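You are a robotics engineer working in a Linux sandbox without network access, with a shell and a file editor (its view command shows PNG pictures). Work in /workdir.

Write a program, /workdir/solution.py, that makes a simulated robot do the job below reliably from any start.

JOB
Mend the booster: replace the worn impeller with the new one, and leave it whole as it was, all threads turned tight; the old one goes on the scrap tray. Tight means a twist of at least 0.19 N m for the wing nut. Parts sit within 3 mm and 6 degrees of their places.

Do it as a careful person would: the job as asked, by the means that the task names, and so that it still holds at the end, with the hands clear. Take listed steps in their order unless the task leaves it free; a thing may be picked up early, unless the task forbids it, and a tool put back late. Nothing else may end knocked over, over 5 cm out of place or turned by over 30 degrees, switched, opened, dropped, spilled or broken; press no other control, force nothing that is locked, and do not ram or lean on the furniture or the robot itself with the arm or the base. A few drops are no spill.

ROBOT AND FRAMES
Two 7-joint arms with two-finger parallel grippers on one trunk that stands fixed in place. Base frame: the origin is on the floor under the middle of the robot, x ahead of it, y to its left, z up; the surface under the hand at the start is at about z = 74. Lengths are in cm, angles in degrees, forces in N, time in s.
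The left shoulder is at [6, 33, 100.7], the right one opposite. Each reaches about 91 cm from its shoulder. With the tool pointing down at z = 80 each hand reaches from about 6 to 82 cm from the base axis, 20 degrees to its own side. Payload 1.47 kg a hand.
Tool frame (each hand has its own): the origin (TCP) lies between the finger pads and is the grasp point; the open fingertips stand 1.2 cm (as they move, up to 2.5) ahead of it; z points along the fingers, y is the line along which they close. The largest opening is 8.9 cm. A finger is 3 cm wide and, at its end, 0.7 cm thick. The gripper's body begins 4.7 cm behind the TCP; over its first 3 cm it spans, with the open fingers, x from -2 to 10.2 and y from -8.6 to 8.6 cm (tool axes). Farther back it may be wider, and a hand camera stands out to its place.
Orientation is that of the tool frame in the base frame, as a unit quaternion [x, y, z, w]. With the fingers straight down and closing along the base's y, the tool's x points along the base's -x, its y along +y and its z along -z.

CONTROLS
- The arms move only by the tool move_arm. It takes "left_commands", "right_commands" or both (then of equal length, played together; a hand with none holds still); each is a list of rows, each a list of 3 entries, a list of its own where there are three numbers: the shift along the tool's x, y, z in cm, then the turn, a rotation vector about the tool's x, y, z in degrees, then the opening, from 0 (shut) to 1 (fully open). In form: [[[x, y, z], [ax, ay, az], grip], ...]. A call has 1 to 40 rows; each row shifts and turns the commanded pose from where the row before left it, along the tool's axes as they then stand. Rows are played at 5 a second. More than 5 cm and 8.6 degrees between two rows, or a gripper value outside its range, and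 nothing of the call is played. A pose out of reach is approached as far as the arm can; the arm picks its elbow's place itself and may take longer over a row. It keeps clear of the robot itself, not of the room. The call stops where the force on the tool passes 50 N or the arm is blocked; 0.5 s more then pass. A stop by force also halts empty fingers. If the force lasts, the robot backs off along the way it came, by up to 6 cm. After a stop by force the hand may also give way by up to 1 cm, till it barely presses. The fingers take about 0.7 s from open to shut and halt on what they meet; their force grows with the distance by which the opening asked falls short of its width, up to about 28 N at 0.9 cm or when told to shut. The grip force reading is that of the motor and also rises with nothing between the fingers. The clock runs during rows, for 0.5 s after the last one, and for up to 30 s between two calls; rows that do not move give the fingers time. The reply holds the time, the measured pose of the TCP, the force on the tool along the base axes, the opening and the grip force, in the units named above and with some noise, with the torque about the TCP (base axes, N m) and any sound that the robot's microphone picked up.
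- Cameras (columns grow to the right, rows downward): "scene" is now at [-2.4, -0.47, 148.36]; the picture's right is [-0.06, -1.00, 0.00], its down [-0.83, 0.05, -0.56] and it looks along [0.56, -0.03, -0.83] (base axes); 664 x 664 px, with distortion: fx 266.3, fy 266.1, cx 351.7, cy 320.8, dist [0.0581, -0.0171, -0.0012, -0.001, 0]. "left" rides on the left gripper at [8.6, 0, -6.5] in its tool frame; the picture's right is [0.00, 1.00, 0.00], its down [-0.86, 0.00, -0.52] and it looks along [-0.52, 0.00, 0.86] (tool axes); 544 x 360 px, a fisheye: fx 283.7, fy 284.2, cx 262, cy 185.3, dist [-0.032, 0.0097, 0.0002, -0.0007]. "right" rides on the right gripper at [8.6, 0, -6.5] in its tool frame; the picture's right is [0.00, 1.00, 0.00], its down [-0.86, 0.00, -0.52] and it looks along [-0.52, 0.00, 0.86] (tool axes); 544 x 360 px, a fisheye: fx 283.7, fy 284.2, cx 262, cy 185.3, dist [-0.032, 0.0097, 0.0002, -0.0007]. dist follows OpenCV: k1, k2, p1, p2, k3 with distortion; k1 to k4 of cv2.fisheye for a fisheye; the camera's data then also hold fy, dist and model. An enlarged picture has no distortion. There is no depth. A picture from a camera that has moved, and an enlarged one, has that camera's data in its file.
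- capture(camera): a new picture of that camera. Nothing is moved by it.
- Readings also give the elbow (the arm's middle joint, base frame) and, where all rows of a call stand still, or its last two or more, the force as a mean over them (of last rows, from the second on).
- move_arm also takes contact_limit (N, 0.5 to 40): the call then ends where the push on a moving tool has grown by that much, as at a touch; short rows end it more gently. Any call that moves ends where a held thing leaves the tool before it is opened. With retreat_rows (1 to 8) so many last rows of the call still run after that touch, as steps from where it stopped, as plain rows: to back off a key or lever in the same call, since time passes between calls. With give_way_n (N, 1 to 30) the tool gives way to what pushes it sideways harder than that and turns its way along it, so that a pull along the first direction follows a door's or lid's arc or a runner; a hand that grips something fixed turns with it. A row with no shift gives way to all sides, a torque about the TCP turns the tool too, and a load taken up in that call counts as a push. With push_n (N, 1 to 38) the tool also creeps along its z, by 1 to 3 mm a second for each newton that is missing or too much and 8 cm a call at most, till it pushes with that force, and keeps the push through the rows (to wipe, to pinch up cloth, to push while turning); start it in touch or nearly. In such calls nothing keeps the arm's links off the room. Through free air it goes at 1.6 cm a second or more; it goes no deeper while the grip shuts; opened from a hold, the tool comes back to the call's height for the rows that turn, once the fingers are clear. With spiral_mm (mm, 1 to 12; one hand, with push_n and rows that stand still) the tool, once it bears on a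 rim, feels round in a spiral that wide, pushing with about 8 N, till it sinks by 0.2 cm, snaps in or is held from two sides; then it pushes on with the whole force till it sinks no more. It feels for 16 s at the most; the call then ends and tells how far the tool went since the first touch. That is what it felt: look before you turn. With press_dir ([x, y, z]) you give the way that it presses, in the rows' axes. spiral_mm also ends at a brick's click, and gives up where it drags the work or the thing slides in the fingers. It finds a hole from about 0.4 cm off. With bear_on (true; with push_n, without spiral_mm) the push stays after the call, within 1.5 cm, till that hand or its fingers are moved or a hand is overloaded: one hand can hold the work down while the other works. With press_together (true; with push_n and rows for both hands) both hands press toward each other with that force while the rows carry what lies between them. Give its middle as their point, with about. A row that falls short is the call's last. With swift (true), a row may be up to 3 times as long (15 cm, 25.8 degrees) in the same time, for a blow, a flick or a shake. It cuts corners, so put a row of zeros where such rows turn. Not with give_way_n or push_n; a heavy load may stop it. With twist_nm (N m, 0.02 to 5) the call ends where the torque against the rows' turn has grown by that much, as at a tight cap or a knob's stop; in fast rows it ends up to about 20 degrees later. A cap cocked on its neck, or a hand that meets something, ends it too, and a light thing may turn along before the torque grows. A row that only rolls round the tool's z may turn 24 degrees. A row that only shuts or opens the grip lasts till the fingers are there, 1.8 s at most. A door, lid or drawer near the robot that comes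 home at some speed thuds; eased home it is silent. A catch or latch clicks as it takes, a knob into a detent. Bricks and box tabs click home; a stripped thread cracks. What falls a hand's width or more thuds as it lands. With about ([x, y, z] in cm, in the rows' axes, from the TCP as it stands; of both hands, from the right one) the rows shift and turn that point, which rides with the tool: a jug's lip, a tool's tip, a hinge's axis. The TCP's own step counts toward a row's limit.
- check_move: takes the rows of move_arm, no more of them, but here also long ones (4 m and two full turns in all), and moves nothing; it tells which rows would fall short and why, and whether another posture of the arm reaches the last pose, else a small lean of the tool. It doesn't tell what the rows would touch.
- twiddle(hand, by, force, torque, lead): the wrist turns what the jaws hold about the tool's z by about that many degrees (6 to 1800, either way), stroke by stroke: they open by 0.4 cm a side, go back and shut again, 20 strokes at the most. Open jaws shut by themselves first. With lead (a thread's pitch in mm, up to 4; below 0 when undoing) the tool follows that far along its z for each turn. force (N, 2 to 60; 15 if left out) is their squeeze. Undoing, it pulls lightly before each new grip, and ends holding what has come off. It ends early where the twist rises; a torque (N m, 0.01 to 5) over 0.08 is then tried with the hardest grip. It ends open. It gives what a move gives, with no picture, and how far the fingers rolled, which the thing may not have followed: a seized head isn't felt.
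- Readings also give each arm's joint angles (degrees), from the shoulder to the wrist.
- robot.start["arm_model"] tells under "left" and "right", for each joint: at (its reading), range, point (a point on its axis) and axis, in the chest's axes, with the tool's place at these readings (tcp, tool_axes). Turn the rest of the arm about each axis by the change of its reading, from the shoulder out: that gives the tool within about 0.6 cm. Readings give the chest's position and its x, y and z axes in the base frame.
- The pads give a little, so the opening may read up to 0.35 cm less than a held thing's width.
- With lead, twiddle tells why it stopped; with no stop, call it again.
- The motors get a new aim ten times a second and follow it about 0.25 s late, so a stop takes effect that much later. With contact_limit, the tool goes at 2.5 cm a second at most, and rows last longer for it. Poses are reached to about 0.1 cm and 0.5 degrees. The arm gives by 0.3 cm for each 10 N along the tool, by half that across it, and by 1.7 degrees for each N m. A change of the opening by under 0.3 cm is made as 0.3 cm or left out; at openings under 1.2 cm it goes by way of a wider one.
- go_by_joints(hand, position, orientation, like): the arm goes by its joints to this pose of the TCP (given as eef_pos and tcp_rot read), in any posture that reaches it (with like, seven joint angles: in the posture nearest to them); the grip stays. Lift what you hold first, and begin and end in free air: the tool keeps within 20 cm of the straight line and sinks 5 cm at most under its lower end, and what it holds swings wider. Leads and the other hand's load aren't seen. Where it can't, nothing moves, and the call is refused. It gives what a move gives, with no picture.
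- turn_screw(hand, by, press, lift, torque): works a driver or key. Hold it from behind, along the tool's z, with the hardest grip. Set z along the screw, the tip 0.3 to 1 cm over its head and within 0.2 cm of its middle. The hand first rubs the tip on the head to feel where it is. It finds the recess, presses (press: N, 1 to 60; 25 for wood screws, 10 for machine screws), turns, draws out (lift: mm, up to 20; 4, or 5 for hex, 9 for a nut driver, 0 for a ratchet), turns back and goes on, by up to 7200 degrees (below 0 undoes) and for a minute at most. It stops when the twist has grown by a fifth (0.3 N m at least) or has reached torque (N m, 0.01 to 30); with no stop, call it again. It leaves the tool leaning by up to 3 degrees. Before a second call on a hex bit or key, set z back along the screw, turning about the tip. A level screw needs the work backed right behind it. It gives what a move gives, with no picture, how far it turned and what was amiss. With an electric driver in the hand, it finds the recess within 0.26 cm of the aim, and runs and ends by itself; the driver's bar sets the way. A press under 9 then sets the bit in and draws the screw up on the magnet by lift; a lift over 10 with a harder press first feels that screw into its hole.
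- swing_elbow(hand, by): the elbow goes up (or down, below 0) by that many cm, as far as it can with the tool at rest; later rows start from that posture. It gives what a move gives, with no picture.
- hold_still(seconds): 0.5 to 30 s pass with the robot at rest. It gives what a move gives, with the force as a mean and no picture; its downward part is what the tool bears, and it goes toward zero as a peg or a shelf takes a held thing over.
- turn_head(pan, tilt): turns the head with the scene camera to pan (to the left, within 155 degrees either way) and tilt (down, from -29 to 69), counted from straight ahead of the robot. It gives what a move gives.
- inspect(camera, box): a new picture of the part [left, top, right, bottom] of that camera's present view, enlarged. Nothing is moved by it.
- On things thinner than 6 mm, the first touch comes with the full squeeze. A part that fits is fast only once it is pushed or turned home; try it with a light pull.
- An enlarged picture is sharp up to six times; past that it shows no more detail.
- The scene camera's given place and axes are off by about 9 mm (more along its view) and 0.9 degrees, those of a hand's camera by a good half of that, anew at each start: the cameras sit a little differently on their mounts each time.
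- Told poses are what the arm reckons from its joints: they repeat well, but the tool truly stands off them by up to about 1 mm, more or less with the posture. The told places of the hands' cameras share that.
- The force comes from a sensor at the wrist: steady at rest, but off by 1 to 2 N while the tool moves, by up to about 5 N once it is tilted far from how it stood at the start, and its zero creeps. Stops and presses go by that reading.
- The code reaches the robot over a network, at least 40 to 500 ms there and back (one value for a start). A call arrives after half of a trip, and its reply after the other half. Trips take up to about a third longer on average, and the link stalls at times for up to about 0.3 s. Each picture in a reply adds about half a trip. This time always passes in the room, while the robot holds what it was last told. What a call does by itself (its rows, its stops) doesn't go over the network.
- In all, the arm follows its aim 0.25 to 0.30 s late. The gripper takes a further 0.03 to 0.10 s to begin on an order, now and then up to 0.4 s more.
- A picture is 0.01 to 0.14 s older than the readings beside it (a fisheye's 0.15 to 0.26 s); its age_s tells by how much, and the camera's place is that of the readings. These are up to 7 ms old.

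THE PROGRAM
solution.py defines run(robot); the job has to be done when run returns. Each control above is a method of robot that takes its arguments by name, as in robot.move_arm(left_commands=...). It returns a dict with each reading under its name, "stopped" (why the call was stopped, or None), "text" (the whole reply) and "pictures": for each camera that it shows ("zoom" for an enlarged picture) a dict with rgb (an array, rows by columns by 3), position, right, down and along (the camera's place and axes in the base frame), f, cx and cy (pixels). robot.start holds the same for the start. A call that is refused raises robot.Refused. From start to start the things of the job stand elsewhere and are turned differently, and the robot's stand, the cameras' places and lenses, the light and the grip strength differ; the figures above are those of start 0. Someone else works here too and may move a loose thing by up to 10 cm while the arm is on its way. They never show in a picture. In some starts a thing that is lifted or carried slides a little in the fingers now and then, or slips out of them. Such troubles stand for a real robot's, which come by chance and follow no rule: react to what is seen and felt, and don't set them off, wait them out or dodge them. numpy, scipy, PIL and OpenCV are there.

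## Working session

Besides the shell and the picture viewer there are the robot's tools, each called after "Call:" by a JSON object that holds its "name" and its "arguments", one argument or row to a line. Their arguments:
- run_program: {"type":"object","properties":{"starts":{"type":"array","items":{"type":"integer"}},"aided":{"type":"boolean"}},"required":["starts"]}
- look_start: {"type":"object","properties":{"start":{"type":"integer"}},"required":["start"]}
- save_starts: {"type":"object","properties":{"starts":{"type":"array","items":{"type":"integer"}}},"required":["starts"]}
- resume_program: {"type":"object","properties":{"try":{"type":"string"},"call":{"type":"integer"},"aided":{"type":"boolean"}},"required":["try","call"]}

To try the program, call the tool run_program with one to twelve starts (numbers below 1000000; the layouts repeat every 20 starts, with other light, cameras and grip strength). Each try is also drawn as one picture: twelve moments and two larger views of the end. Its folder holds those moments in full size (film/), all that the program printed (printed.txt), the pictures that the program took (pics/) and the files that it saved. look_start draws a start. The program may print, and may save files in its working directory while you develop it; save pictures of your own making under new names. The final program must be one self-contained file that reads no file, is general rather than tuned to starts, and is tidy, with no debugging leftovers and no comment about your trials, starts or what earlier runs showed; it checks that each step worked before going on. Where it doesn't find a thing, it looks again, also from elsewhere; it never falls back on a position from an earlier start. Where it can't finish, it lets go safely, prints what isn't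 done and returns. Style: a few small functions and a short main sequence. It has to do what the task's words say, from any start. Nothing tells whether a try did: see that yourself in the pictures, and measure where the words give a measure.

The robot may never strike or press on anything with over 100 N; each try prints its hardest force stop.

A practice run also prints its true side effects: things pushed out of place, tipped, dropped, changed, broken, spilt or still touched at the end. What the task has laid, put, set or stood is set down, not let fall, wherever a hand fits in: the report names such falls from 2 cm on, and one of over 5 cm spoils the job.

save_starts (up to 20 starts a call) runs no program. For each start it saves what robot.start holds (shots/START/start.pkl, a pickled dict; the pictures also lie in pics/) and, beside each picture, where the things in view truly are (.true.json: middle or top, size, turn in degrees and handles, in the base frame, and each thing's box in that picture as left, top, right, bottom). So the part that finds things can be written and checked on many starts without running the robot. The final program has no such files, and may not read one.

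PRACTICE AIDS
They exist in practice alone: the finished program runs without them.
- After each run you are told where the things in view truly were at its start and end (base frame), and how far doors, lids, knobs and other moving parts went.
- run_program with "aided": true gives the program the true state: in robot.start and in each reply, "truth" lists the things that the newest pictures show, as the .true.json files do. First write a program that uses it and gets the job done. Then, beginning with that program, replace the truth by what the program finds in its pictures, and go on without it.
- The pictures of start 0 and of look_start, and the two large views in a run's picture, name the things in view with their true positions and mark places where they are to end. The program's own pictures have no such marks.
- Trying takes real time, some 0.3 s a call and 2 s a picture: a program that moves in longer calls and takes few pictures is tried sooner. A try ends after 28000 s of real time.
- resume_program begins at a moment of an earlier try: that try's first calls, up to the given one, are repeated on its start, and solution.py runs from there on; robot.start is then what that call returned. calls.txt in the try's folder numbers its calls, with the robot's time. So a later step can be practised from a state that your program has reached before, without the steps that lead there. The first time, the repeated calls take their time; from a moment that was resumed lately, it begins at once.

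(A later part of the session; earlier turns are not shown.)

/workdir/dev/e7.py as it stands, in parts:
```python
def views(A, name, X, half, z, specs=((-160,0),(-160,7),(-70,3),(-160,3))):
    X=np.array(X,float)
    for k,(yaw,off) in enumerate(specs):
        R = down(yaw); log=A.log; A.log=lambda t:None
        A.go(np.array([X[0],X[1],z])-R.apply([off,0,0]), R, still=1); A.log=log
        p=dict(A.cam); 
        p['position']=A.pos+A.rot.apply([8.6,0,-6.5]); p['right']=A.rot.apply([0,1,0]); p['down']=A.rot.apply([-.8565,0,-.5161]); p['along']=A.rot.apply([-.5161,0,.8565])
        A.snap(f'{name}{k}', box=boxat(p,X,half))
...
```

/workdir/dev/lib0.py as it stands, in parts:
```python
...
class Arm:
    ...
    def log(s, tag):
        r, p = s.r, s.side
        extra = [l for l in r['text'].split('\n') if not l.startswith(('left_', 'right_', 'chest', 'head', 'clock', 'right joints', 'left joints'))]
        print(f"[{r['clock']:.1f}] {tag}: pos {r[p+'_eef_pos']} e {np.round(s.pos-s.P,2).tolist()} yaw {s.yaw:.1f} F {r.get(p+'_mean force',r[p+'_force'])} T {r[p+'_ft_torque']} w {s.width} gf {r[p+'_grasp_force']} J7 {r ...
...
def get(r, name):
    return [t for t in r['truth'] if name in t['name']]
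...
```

```bash
cd /workdir; R=$(ls -d runs/* | tail -1); head -17 $R/printed.txt | cut -c1-200
```

```text
go->[44.9  -9.47 93.25] [44.88, -9.48, 93.29] 117.7 [-0.28, 0.06, 0.2] [-0.03, -0.05, 0.0] 3.01 | [44.9, -9.5, 90.3] -152.0 0 89.3 | [47.4, -15.6, 82.2] -70.0 0  
jaws 0 [44.89, -9.46, 93.27] 117.7 [0.04, 0.33, 0.05] [0.12, -0.01, 0.01] 0.38 | [44.9, -9.5, 90.3] -152.0 0 89.3 | [47.4, -15.6, 82.2] -70.0 0  
tight [44.9, -9.46, 93.27] 117.2 [-0.06, 0.07, 0.08] [0.12, 0.02, 0.21] 0.38 | [44.9, -9.5, 90.3] -153.0 0 89.3 | [47.4, -15.6, 82.2] -70.0 0  
tight [44.9, -9.46, 93.27] 116.2 [-0.22, 0.12, 0.13] [0.04, 0.0, 0.28] 0.38 | [44.9, -9.5, 90.3] -154.0 0 89.3 | [47.4, -15.6, 82.2] -70.0 0  
tight [44.9, -9.46, 93.27] 115.2 [-0.18, 0.09, 0.15] [-0.06, -0.06, 0.23] 0.38 | [44.9, -9.5, 90.3] -154.0 0 89.3 | [47.4, -15.6, 82.2] -70.0 0  
tight [44.9, -9.46, 93.27] 114.2 [-0.03, 0.08, 0.25] [0.09, 0.04, 0.26] 0.38 | [44.9, -9.5, 90.3] -155.0 0 89.3 | [47.4, -15.6, 82.2] -70.0 0  
tight [44.9, -9.45, 93.27] 113.4 [-0.13, 0.06, 0.63] [0.02, -0.02, 0.21] 0.38 | [44.9, -9.5, 90.3] -156.0 0 89.3 | [47.4, -15.6, 82.2] -70.0 0  
tight [44.9, -9.45, 93.27] 112.2 [-0.46, -0.43, 0.61] [0.08, -0.07, 0.31] 0.45 | [44.9, -9.5, 90.3] -157.0 0 89.3 | [47.4, -15.6, 82.2] -70.0 0  
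tight [44.9, -9.45, 93.27] 111.5 [-0.74, -0.43, 0.65] [-0.02, -0.15, 0.32] 0.45 | [44.9, -9.5, 90.3] -158.0 0 89.3 | [47.4, -15.6, 82.2] -70.0 0  
tight [44.9, -9.45, 93.27] 110.4 [-0.53, -0.26, 1.04] [-0.03, -0.09, 0.23] 0.45 | [44.9, -9.5, 90.3] -159.0 0 89.3 | [47.4, -15.6, 82.2] -70.0 0  
tight [44.9, -9.45, 93.27] 109.3 [-0.32, -0.06, 1.02] [-0.17, -0.12, 0.35] 0.45 | [44.9, -9.5, 90.3] -160.0 0 89.3 | [47.4, -15.6, 82.2] -70.0 0  
tight [44.91, -9.45, 93.27] 108.2 [-0.46, -0.4, 0.96] [0.04, -0.1, 0.36] 0.45 | [44.9, -9.5, 90.3] -161.0 0 89.3 | [47.4, -15.6, 82.2] -70.0 0  
tight [44.91, -9.45, 93.27] 107.6 [-0.42, -0.48, 1.02] [-0.04, -0.12, 0.33] 0.45 | [44.9, -9.5, 90.3] -162.0 0 89.3 | [47.4, -15.6, 82.2] -70.0 0  
tight [44.91, -9.45, 93.27] 106.6 [-0.47, -0.32, 0.89] [0.03, -0.09, 0.31] 0.45 | [44.9, -9.5, 90.3] -163.0 0 89.3 | [47.4, -15.6, 82.2] -70.0 0  
tight [44.91, -9.45, 93.27] 105.6 [-0.58, -0.2, 0.64] [-0.14, -0.15, 0.37] 0.45 | [44.9, -9.5, 90.3] -164.0 0 89.3 | [47.4, -15.6, 82.2] -70.0 0  
tight [44.91, -9.44, 93.27] 104.7 [-0.51, -0.45, 0.51] [-0.09, -0.15, 0.37] 0.45 | [44.9, -9.5, 90.3] -165.0 0 89.3 | [47.4, -15.6, 82.2] -70.0 0  
hold [44.91, -9.44, 93.27] 104.4 [-0.5, -0.2, 0.49] [0.11, -0.08, 0.17] 0.38 | [44.9, -9.5, 90.3] -165.0 0 89.3 | [47.4, -15.6, 82.2] -70.0 0  
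```

```bash
cd /workdir
cat > dev/v0.py <<'EOF'
import numpy as np, cv2, pickle
from scipy.spatial.transform import Rotation as Rot
from scipy.optimize import least_squares
class View:
    def __init__(s, pic, mount=np.zeros(6)):
        s.pic=pic; s.mount=mount
        s.soft=cv2.GaussianBlur(np.sqrt(pic['rgb'].astype(np.float32)+4),(0,0),1.0)
    def frame(s, mount=None):
        m=s.mount if mount is None else mount; p=s.pic
        A=np.array([p['right'],p['down'],p['along']]).T
        return p['position']+A@m[:3], A@Rot.from_rotvec(m[3:],degrees=True).as_matrix()
    def project(s,X,mount=None):
        o,A=s.frame(mount); d=(X-o)@A; p=s.pic
        return np.stack([p['cx']+p['f']*d[...,0]/d[...,2],p['cy']+p.get('fy',p['f'])*d[...,1]/d[...,2]],-1)
    def edges(s,X,T,reach):
        uv=s.project(X); t=s.project(X+0.01*T)-uv; n=t[:,::-1]*[1,-1]/np.linalg.norm(t,axis=1)[:,None]
        scale=s.pic['f']/np.linalg.norm(X.mean(0)-s.pic['position'])
        R=int(max(3,reach*scale)); k=np.arange(-R-2,R+3)
        xy=(uv[:,None]+k[None,:,None]*n[:,None]).astype(np.float32)
        prof=cv2.remap(s.soft,xy,None,cv2.INTER_LINEAR,borderMode=cv2.BORDER_REPLICATE)
        g=np.linalg.norm(prof[:,2:]-prof[:,:-2],axis=2); a,b,c=g[:,:-2],g[:,1:-1],g[:,2:]
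        w=b*(b>=a)*(b>c)*np.exp(-(k[2:-2]/R)**2); i=np.arange(len(X)); j=w.argmax(1)
        off=k[2:-2][j]+0.5*(a-c)[i,j]/np.minimum((a-2*b+c)[i,j],-1e-6)
        H,W=s.soft.shape[:2]
        ok=(w[i,j]>0.15)&(uv>3).all(1)&(uv<[W-4,H-4]).all(1)
        return ok,uv+off[:,None]*n,n
def circ(c,r,n=72):
    a=np.arange(n)*2*np.pi/n
    return np.array(c)+r*np.c_[np.cos(a),np.sin(a),0*a],np.c_[-np.sin(a),np.cos(a),0*a]
def load(run,name,mount=np.zeros(6)): return View(pickle.load(open(f'runs/{run}/{name}.pkl','rb'))['pic'],mount)
def ortho(v,c,half,yaw=0,n=480):
    g=(np.arange(n)-n/2)*2*half/n; x,y=np.meshgrid(g,-g)
    X=np.array(c)+Rot.from_euler('z',yaw,degrees=True).apply(np.stack([x,y,0*x],-1).reshape(-1,3)).reshape(n,n,3)
    return cv2.remap(v.pic['rgb'],v.project(X).astype(np.float32),None,cv2.INTER_LINEAR)
EOF
cat > dev/g1.py <<'EOF'
from v0 import *
np.set_printoptions(precision=3,suppress=True,linewidth=150)
R='003_start1'
C=np.array([47.15,-15.7,0.]); u=np.array([np.cos(np.radians(-70)),np.sin(np.radians(-70)),0])
obs=[]
for tag,X,j in (('z',C+[0,0,93.1],0),('a',C+6.6*u+[0,0,90.4],1),('b',C-6.6*u+[0,0,90.4],2)):
    for k in range(7):
        v=load(R,f'{tag}{k}'); half=3 if j==0 else 1.6
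        o=ortho(v,X,half).astype(float)
        if j==0:
            m=(o[...,0]>o[...,2]*1.1)&(o[...,0]>90)
            from scipy.ndimage import binary_fill_holes
            m=binary_fill_holes(m)
        else: m=(o.min(2)>120)&(o[...,2]>o[...,0]*0.95)&(o[...,2]<o[...,0]*1.2)
        m=cv2.morphologyEx(m.astype(np.uint8),cv2.MORPH_OPEN,np.ones((15,15)))
        n,l,st,ce=cv2.connectedComponentsWithStats(m)
        if n<2: continue
        i=1+st[1:,4].argmax(); s=2*half/480; r=np.sqrt(st[i,4]/np.pi)*s
        P=X+[(ce[i,0]-240)*s,-(ce[i,1]-240)*s,0]
        print(tag,k,P-X,round(r,3))
        if abs(r-(1.58 if j==0 else .26))<(0.07 if j==0 else 0.03): obs.append((v,j,v.project(P)))
def res(p): return np.concatenate([v.project(p[6+3*j:9+3*j],p[:6])-uv for v,j,uv in obs]+[[(p[8]-93.1)*100]])
s=least_squares(res,np.r_[np.zeros(6),C+[0,0,93.1],C+6.6*u+[0,0,90.4],C-6.6*u+[0,0,90.4]],loss='soft_l1')
print(s.x); print(s.fun); np.save('dev/cal1.npy',s.x); print(np.linalg.norm(s.x[9:12]-s.x[12:15]),(s.x[9:12]+s.x[12:15])/2)
EOF
PYTHONPATH=dev python3 dev/g1.py
```

```text
Traceback (most recent call last):
  File "/workdir/dev/g1.py", line 1, in <module>
    from v0 import *
  File "/workdir/dev/v0.py", line 1, in <module>
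    import numpy as np, cv2, pickle
ModuleNotFoundError: No module named 'cv2'
```

```bash
cd /workdir; echo $PYTHONPATH; python3 dev/g1.py
```

```text
z 0 [-0.629  0.281  0.   ] 1.594
z 1 [-1.363 -2.26   0.   ] 1.263
z 2 [-2.265  0.158  0.   ] 1.607
z 3 [-0.322 -0.647  0.   ] 1.6
z 4 [ 0.696 -0.055  0.   ] 1.494
z 5 [-0.112 -0.394  0.   ] 2.202
z 6 [-1.694 -2.482  0.   ] 0.97
a 0 [-0.56   0.113  0.   ] 0.31
a 1 [0.374 0.479 0.   ] 0.31
a 2 [ 0.75  -0.474  0.   ] 0.31
a 3 [-0.219 -0.841  0.   ] 0.31
a 4 [ 0.933 -0.133  0.   ] 0.308
a 5 [ 0.681 -0.339  0.   ] 0.309
a 6 [0.105 0.581 0.   ] 0.308
b 0 [-0.756  0.42   0.   ] 0.31
b 1 [0.19 0.78 0.  ] 0.305
b 2 [ 0.546 -0.154  0.   ] 0.307
b 3 [-0.425 -0.503  0.   ] 0.312
b 4 [0.75 0.16 0.  ] 0.31
b 5 [ 0.462 -0.027  0.   ] 0.31
b 6 [-0.04   0.764  0.   ] 0.305
[ -9.814  -7.63   10.98  -13.984  71.85   40.308  45.571 -16.233  93.1    49.407 -21.902  90.4    44.893  -9.498  90.4  ]
[ 0.  0.  0.  0. -0. -0. -0.]
13.199999999999998 [ 47.15 -15.7   90.4 ]
```

```bash
cd /workdir; sed -i 's/        print(tag,k.*//; s/if abs(r-(1.58 if j==0 else .26))<(0.07 if j==0 else 0.03)/if (j==0 and k in (0,3)) or (j and abs(r-.31)<.02)/; s/(p\[8\]-93.1)\*100/(p[11]+p[14]-180.8)*100/' dev/g1.py; python3 dev/g1.py
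cat > dev/g2.py <<'EOF'
from v0 import *
np.set_printoptions(precision=3,suppress=True,linewidth=150)
p=np.load('dev/cal1.npy'); m=p[:6]; C=(p[9:12]+p[12:15])/2
def fitc(name,views,c,r,near=False,reach=(0.12,0.07,0.04,0.04),sel=None):
    q=np.r_[c,r].astype(float)
    for re in reach:
        ob=[]
        for v in views:
            X,T=circ(q[:3],q[3],120); ok,uv,n=v.edges(X,T,re)
            if near: 
                d=v.pic['position'][:2]-q[:2]; ok&=(X[:,:2]-q[:2])@(d/np.linalg.norm(d))*near>0.3*q[3]
            ob.append((v,ok,uv,n))
        s=least_squares(lambda q:np.concatenate([((v.project(circ(q[:3],q[3],120)[0])-uv)*n).sum(1)[ok] for v,ok,uv,n in ob]),q,loss='cauchy',f_scale=1); q=s.x
    print(name,q,'inl',(abs(s.fun)<1.5).mean().round(2),len(s.fun))
if __name__=='__main__':
    V=[load('003_start1',f'z{k}',m) for k in range(7)]; x,y=C[:2]
    fitc('spigot out',V,[x,y,93.1],1.6); fitc('spigot in',V,[x,y,93.1],0.9); fitc('step',V,[x,y,90.9],2.55)
    W=[load('002_start1','z1',m)]+[load('003_start1',f'{t}{k}',m) for k in range(7) for t in 'ab']
    fitc('cover disc',W,[x,y,89.3],4.7)
    V=[load('003_start1',f'a{k}',m) for k in range(7)]
    fitc('stud',V,p[9:12],.31); fitc('nut out',V,[*p[9:11],90.5],.78); fitc('nut in',V,[*p[9:11],90.5],.45)
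    V=[load('007_start1',f'nut{k}',m) for k in range(2)]
    fitc('nut out',V,[33,-35,75.2],.78); fitc('nut in',V,[33,-35,75.2],.45)
    V=[load('007_start1',f'dif{k}',m) for k in range(4)]
    fitc('dif out',V,[x,y,90.1],1.8); fitc('dif in',V,[x,y,90.1],1.27); fitc('dif disc',V,[x,y,88.4],3.6); fitc('rim in',V,[x,y,88.5],3.8);fitc('rim out',V,[x,y,88.5],4.7)
    V=[load('008_start1',f'sh{k}',m) for k in range(4)]
    fitc('rim in',V,[x,y,88.5],3.8); fitc('rim out',V,[x,y,88.5],4.7); fitc('ledge',V,[x,y,87.9],3.2); fitc('shaft',V,[x,y,89.0],.27)
    V=[load('008_start1',f'imp{k}',m) for k in range(4)]
    fitc('worn disc',V,[x,y,87.05],2.75)
    V=[load('002_start1',f'z{k}',m) for k in (3,4)]
    fitc('new disc',V,[44.7,-46,74.65],2.75)
    d=p[9:12]-p[12:15]; yaw=np.degrees(np.arctan2(d[1],d[0])); print(yaw)
    def O(v,c,half,yaw):
        o=ortho(v,c,half,yaw).copy(); st=0.5 if half<4 else 1
        for k in np.arange(-half//st*st,half,st):
            i=int(round(240+k*240/half))
            if 0<=i<480: o[i,::4]=255*(k==0),255,0; o[::4,i]=255*(k==0),255,0
        return o
    ims=[O(V[0],[44.7,-46,76.8],3,-66),O(V[0],[44.7,-46,75.1],3,-66),O(load('007_start1','nut1',m),[33,-35,76.1],2.4,30),
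     O(load('007_start1','nut0',m),[33,-35,76.1],2.4,30),O(W[0],[x,y,89.3],8,yaw),O(load('008_start1','sh2',m),[x,y,88.5],8,yaw)]
    cv2.imwrite('pics/m.png',np.vstack([np.hstack(ims[:3]),np.hstack(ims[3:])])[...,::-1])
EOF
python3 dev/g2.py
```

```text
[ -0.304   0.459   0.793   0.042  -0.069   0.472  47.142 -15.731  93.13   49.381 -21.931  90.39   44.902  -9.529  90.41 ]
[ 0.02   0.019  0.018 -0.021 -0.39  -0.467  0.688  0.116 -0.29   0.067 -0.165  0.08   0.285  0.52  -0.913 -0.097  0.499  0.492  0.253 -0.59   0.406
 -0.229  0.568  0.386 -1.421 -1.392 -0.751  0.155 -0.046  0.942  0.786 -0.032 -0.   ]
13.186257678073044 [ 47.141 -15.73   90.4  ]
spigot out [ 47.147 -15.725  93.113   1.547] inl 0.95 806
spigot in [ 47.146 -15.725  93.116   0.888] inl 1.0 840
step [ 47.128 -15.701  90.871   2.57 ] inl 0.8 520
cover disc [ 47.133 -15.733  89.239   4.691] inl 0.93 300
stud [ 49.38  -21.931  90.394   0.304] inl 1.0 840
nut out [ 49.381 -21.932  90.486   0.751] inl 0.92 763
nut in [ 49.381 -21.931  90.491   0.43 ] inl 1.0 840
nut out [ 32.989 -34.969  75.247   0.763] inl 0.79 220
nut in [ 32.99  -34.986  75.198   0.432] inl 1.0 240
dif out [ 47.151 -15.738  89.96    1.781] inl 0.77 467
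dif in [ 47.164 -15.744  90.061   1.272] inl 0.94 480
dif disc [ 47.164 -15.73   88.381   3.594] inl 0.86 480
rim in [ 47.162 -15.748  88.446   3.784] inl 0.99 461
rim out [ 47.157 -15.75   88.384   4.714] inl 0.93 288
rim in [ 47.156 -15.733  88.491   3.772] inl 1.0 455
rim out [ 47.147 -15.739  88.421   4.696] inl 0.88 379
ledge [ 47.156 -15.735  87.89    3.144] inl 0.99 457
shaft [ 47.158 -15.73   88.988   0.259] inl 0.95 479
worn disc [ 47.166 -15.741  87.103   2.752] inl 0.93 471
new disc [ 44.769 -45.951  74.6     2.76 ] inl 1.0 235
-70.14082317496964
```

View /workdir/pics/m.png

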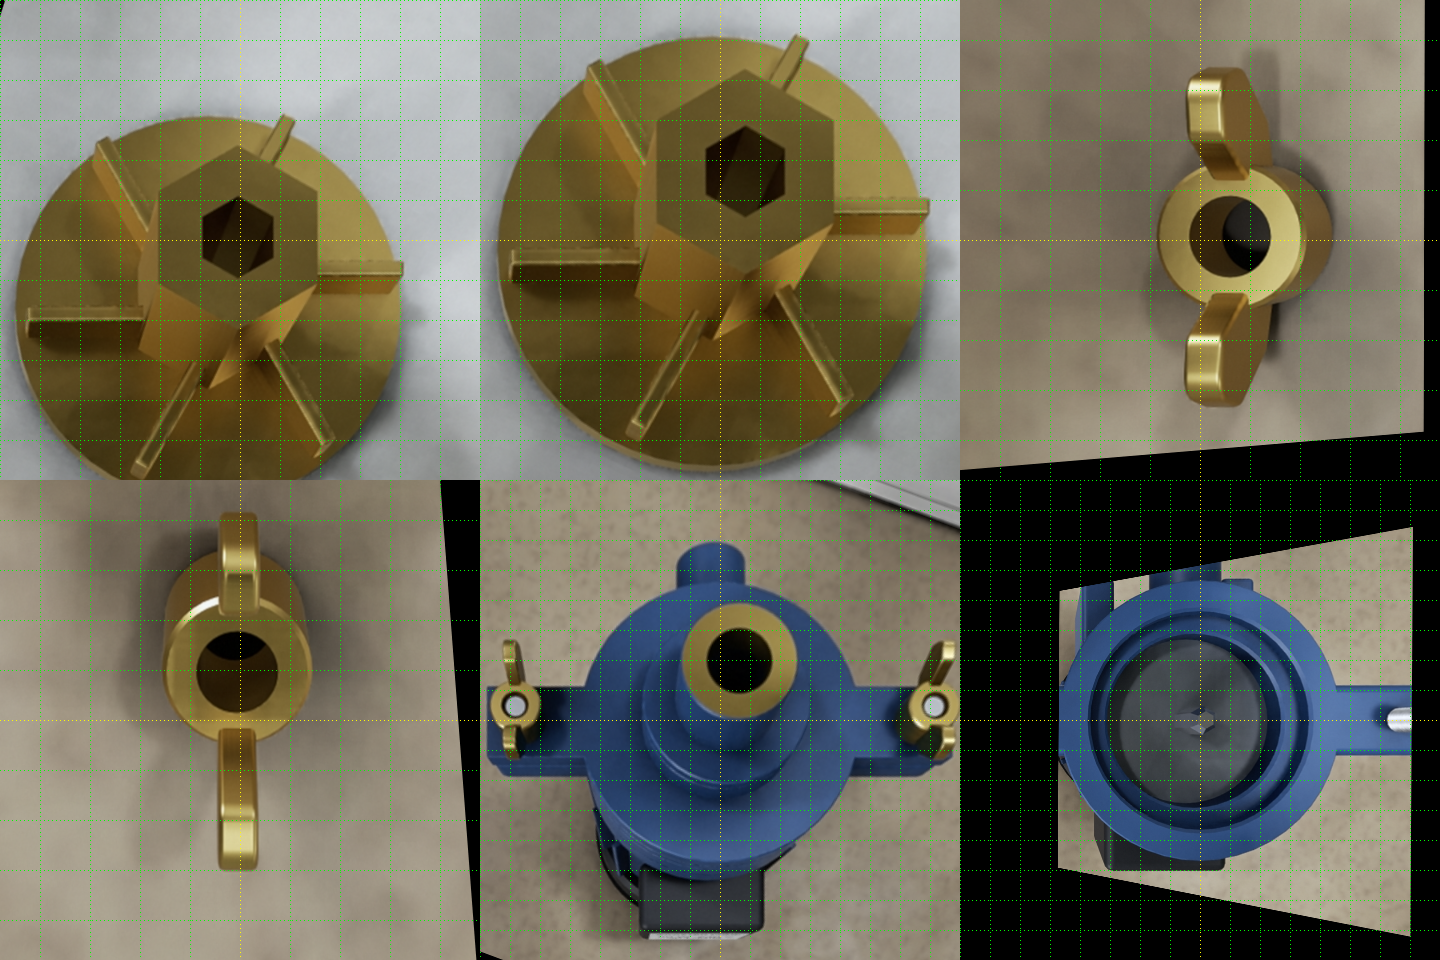

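```bash
cd /workdir
cat > dev/c1.py <<'EOF'
import numpy as np, cv2, pickle, json
from lib0 import project
np.set_printoptions(precision=2,suppress=True,linewidth=170)
xs=np.arange(85,10,-0.25); ys=np.arange(50,-70,-0.25)
G=np.stack([*np.meshgrid(xs,ys,indexing='ij'),np.full((len(xs),len(ys)),74.)],-1)
out=[]
for s in range(20):
    d=pickle.load(open(f'shots/{s}/start.pkl','rb'))
    for cam in ['scene','right']:
        p=d['pictures'][cam]
        uv=project(p,G.reshape(-1,3)).reshape(*G.shape[:2],2).astype(np.float32)
        o=cv2.remap(p['rgb'],uv,None,cv2.INTER_LINEAR)
        L=np.log(cv2.GaussianBlur(o.astype(np.float32),(0,0),1)+8)
        f=np.stack([L[...,0]-L[...,1],L[...,2]-L[...,1],L.mean(2)],-1)
        reg=(G[...,0]>30)&(G[...,0]<60)&(G[...,1]>-45)&(G[...,1]<30)&(o.max(2)>0)
        ref=np.median(f[reg],0); f-=ref
        a,b,l=f[...,0],f[...,1],f[...,2]
        if s%2==0:
            T={t['name']:t['centre'] for t in json.load(open(f'shots/{s}/pics/000_scene.true.json'))['things']}
            def at(c,dx=0): return np.median(f[np.hypot(G[...,0]-c[0]-dx,G[...,1]-c[1])<1.5],0)
            print(s,cam,'ref',ref,'imp',at(T['new impeller']),'white',at(T['new impeller'],-4.3),'red',at(T['scrap tray']),'tbl',np.percentile(f[reg&(np.hypot(a,b)<.1)],[5,95],axis=0).ravel())
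        if cam=='scene':
            v=o.copy()
            v[(abs(a)<.06)&(abs(b)<.08)&(l>-.8)&(l<.35)]=(0,140,0)
            v[(b>.35)&(a<-.25)]=(0,0,255); v[(a>.4)]=(255,0,0); v[(b<-.22)&(a<.3)]=(255,255,0)
            out.append(cv2.resize(v,None,fx=.8,fy=.8,interpolation=cv2.INTER_AREA))
cv2.imwrite('pics/m.png',np.vstack([np.hstack(out[i:i+5]) for i in range(0,20,5)])[...,::-1])
EOF
python3 dev/c1.py
```

```text
0 scene ref [ 0.16 -0.21  4.88] imp [ 0.06 -0.41 -0.18] white [-0.1   0.16  0.21] red [ 0.69  0.12 -0.32] tbl [-0.02 -0.03 -0.23  0.03  0.02  0.12]
0 right ref [ 0.15 -0.24  4.97] imp [-0.1  -0.03  0.41] white [-0.09  0.14  0.15] red [ 0.61  0.12 -0.26] tbl [-0.03 -0.03 -0.23  0.03  0.04  0.14]
2 scene ref [ 0.15 -0.2   5.05] imp [ 0.11 -0.44 -0.41] white [-0.09  0.15  0.29] red [ 0.62  0.1  -0.31] tbl [-0.02 -0.04 -0.46  0.04  0.02  0.08]
2 right ref [ 0.1  -0.17  4.83] imp [ 0.04 -0.36 -0.05] white [-0.1   0.15  0.42] red [ 0.64  0.1  -0.37] tbl [-0.03 -0.05 -0.38  0.05  0.04  0.12]
4 scene ref [ 0.1  -0.15  5.1 ] imp [-0.03  0.01  0.13] white [-0.02  0.07 -0.2 ] red [ 0.64  0.09 -0.36] tbl [-0.03 -0.04 -0.24  0.04  0.03  0.17]
4 right ref [ 0.1  -0.14  5.11] imp [ 0.02 -0.34  0.01] white [-0.08  0.13  0.3 ] red [ 0.41  0.11 -0.16] tbl [-0.03 -0.03 -0.19  0.03  0.06  0.18]
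6 scene ref [ 0.09 -0.19  5.  ] imp [ 0.03 -0.29 -0.08] white [-0.08  0.15  0.3 ] red [ 0.57  0.08 -0.28] tbl [-0.02 -0.05 -0.42  0.05  0.02  0.09]
6 right ref [ 0.11 -0.19  5.16] imp [-0.09  0.12  0.33] white [-0.07  0.14  0.31] red [ 0.58  0.06 -0.33] tbl [-0.03 -0.05 -0.32  0.05  0.05  0.12]
8 scene ref [ 0.09 -0.17  4.91] imp [ 0.16 -0.53 -0.58] white [-0.09  0.15  0.29] red [ 0.65  0.1  -0.36] tbl [-0.03 -0.03 -0.31  0.03  0.02  0.14]
8 right ref [ 0.07 -0.15  5.24] imp [ 0.12 -0.48 -0.35] white [-0.07  0.13  0.23] red [ 0.54  0.09 -0.3 ] tbl [-0.03 -0.04 -0.25  0.04  0.05  0.16]
10 scene ref [ 0.12 -0.18  4.93] imp [ 0.07 -0.4  -0.12] white [-0.1   0.16  0.34] red [ 0.65  0.13 -0.32] tbl [-0.01 -0.03 -0.21  0.02  0.02  0.16]
10 right ref [ 0.05 -0.14  4.92] imp [-0.04 -0.07  0.36] white [-0.06  0.14 -1.92] red [ 0.65  0.11 -0.32] tbl [-0.02 -0.03 -0.19  0.02  0.03  0.17]
12 scene ref [ 0.16 -0.24  5.03] imp [ 0.15 -0.53 -0.66] white [-0.08  0.15  0.3 ] red [ 0.66  0.1  -0.38] tbl [-0.02 -0.03 -1.32  0.03  0.03  0.08]
12 right ref [ 0.11 -0.18  5.07] imp [ 0.1  -0.44 -0.23] white [-0.07  0.14  0.28] red [ 0.72  0.08 -0.45] tbl [-0.07 -0.04 -0.92  0.03  0.04  0.08]
14 scene ref [ 0.13 -0.21  4.84] imp [ 0.13 -0.55 -0.78] white [-0.08  0.14 -0.  ] red [ 0.64  0.13 -0.23] tbl [-0.02 -0.02 -0.35  0.02  0.02  0.2 ]
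14 right ref [ 0.1  -0.16  4.88] imp [ 0.09 -0.47 -0.23] white [-0.08  0.12  0.16] red [ 0.54  0.09 -0.19] tbl [-0.03 -0.06 -0.37  0.03  0.04  0.23]
16 scene ref [ 0.14 -0.21  5.1 ] imp [ 0.05 -0.36 -0.2 ] white [-0.08  0.14  0.01] red [ 0.59  0.08 -0.33] tbl [-0.03 -0.03 -0.3   0.04  0.03  0.08]
16 right ref [ 0.1  -0.2   5.06] imp [-0.03 -0.1   0.12] white [-0.08  0.14  0.19] red [ 0.51  0.09 -0.27] tbl [-0.04 -0.04 -0.28  0.04  0.06  0.12]
18 scene ref [ 0.18 -0.26  4.9 ] imp [-0.07  0.12  0.18] white [-0.14  0.23  0.53] red [ 0.76  0.1  -0.45] tbl [-0.02 -0.02 -0.65  0.03  0.02  0.13]
18 right ref [ 0.14 -0.23  5.02] imp [ 0.   -0.25  0.09] white [-0.09  0.15  0.23] red [ 0.66  0.07 -0.37] tbl [-0.05 -0.04 -0.52  0.05  0.04  0.17]
```

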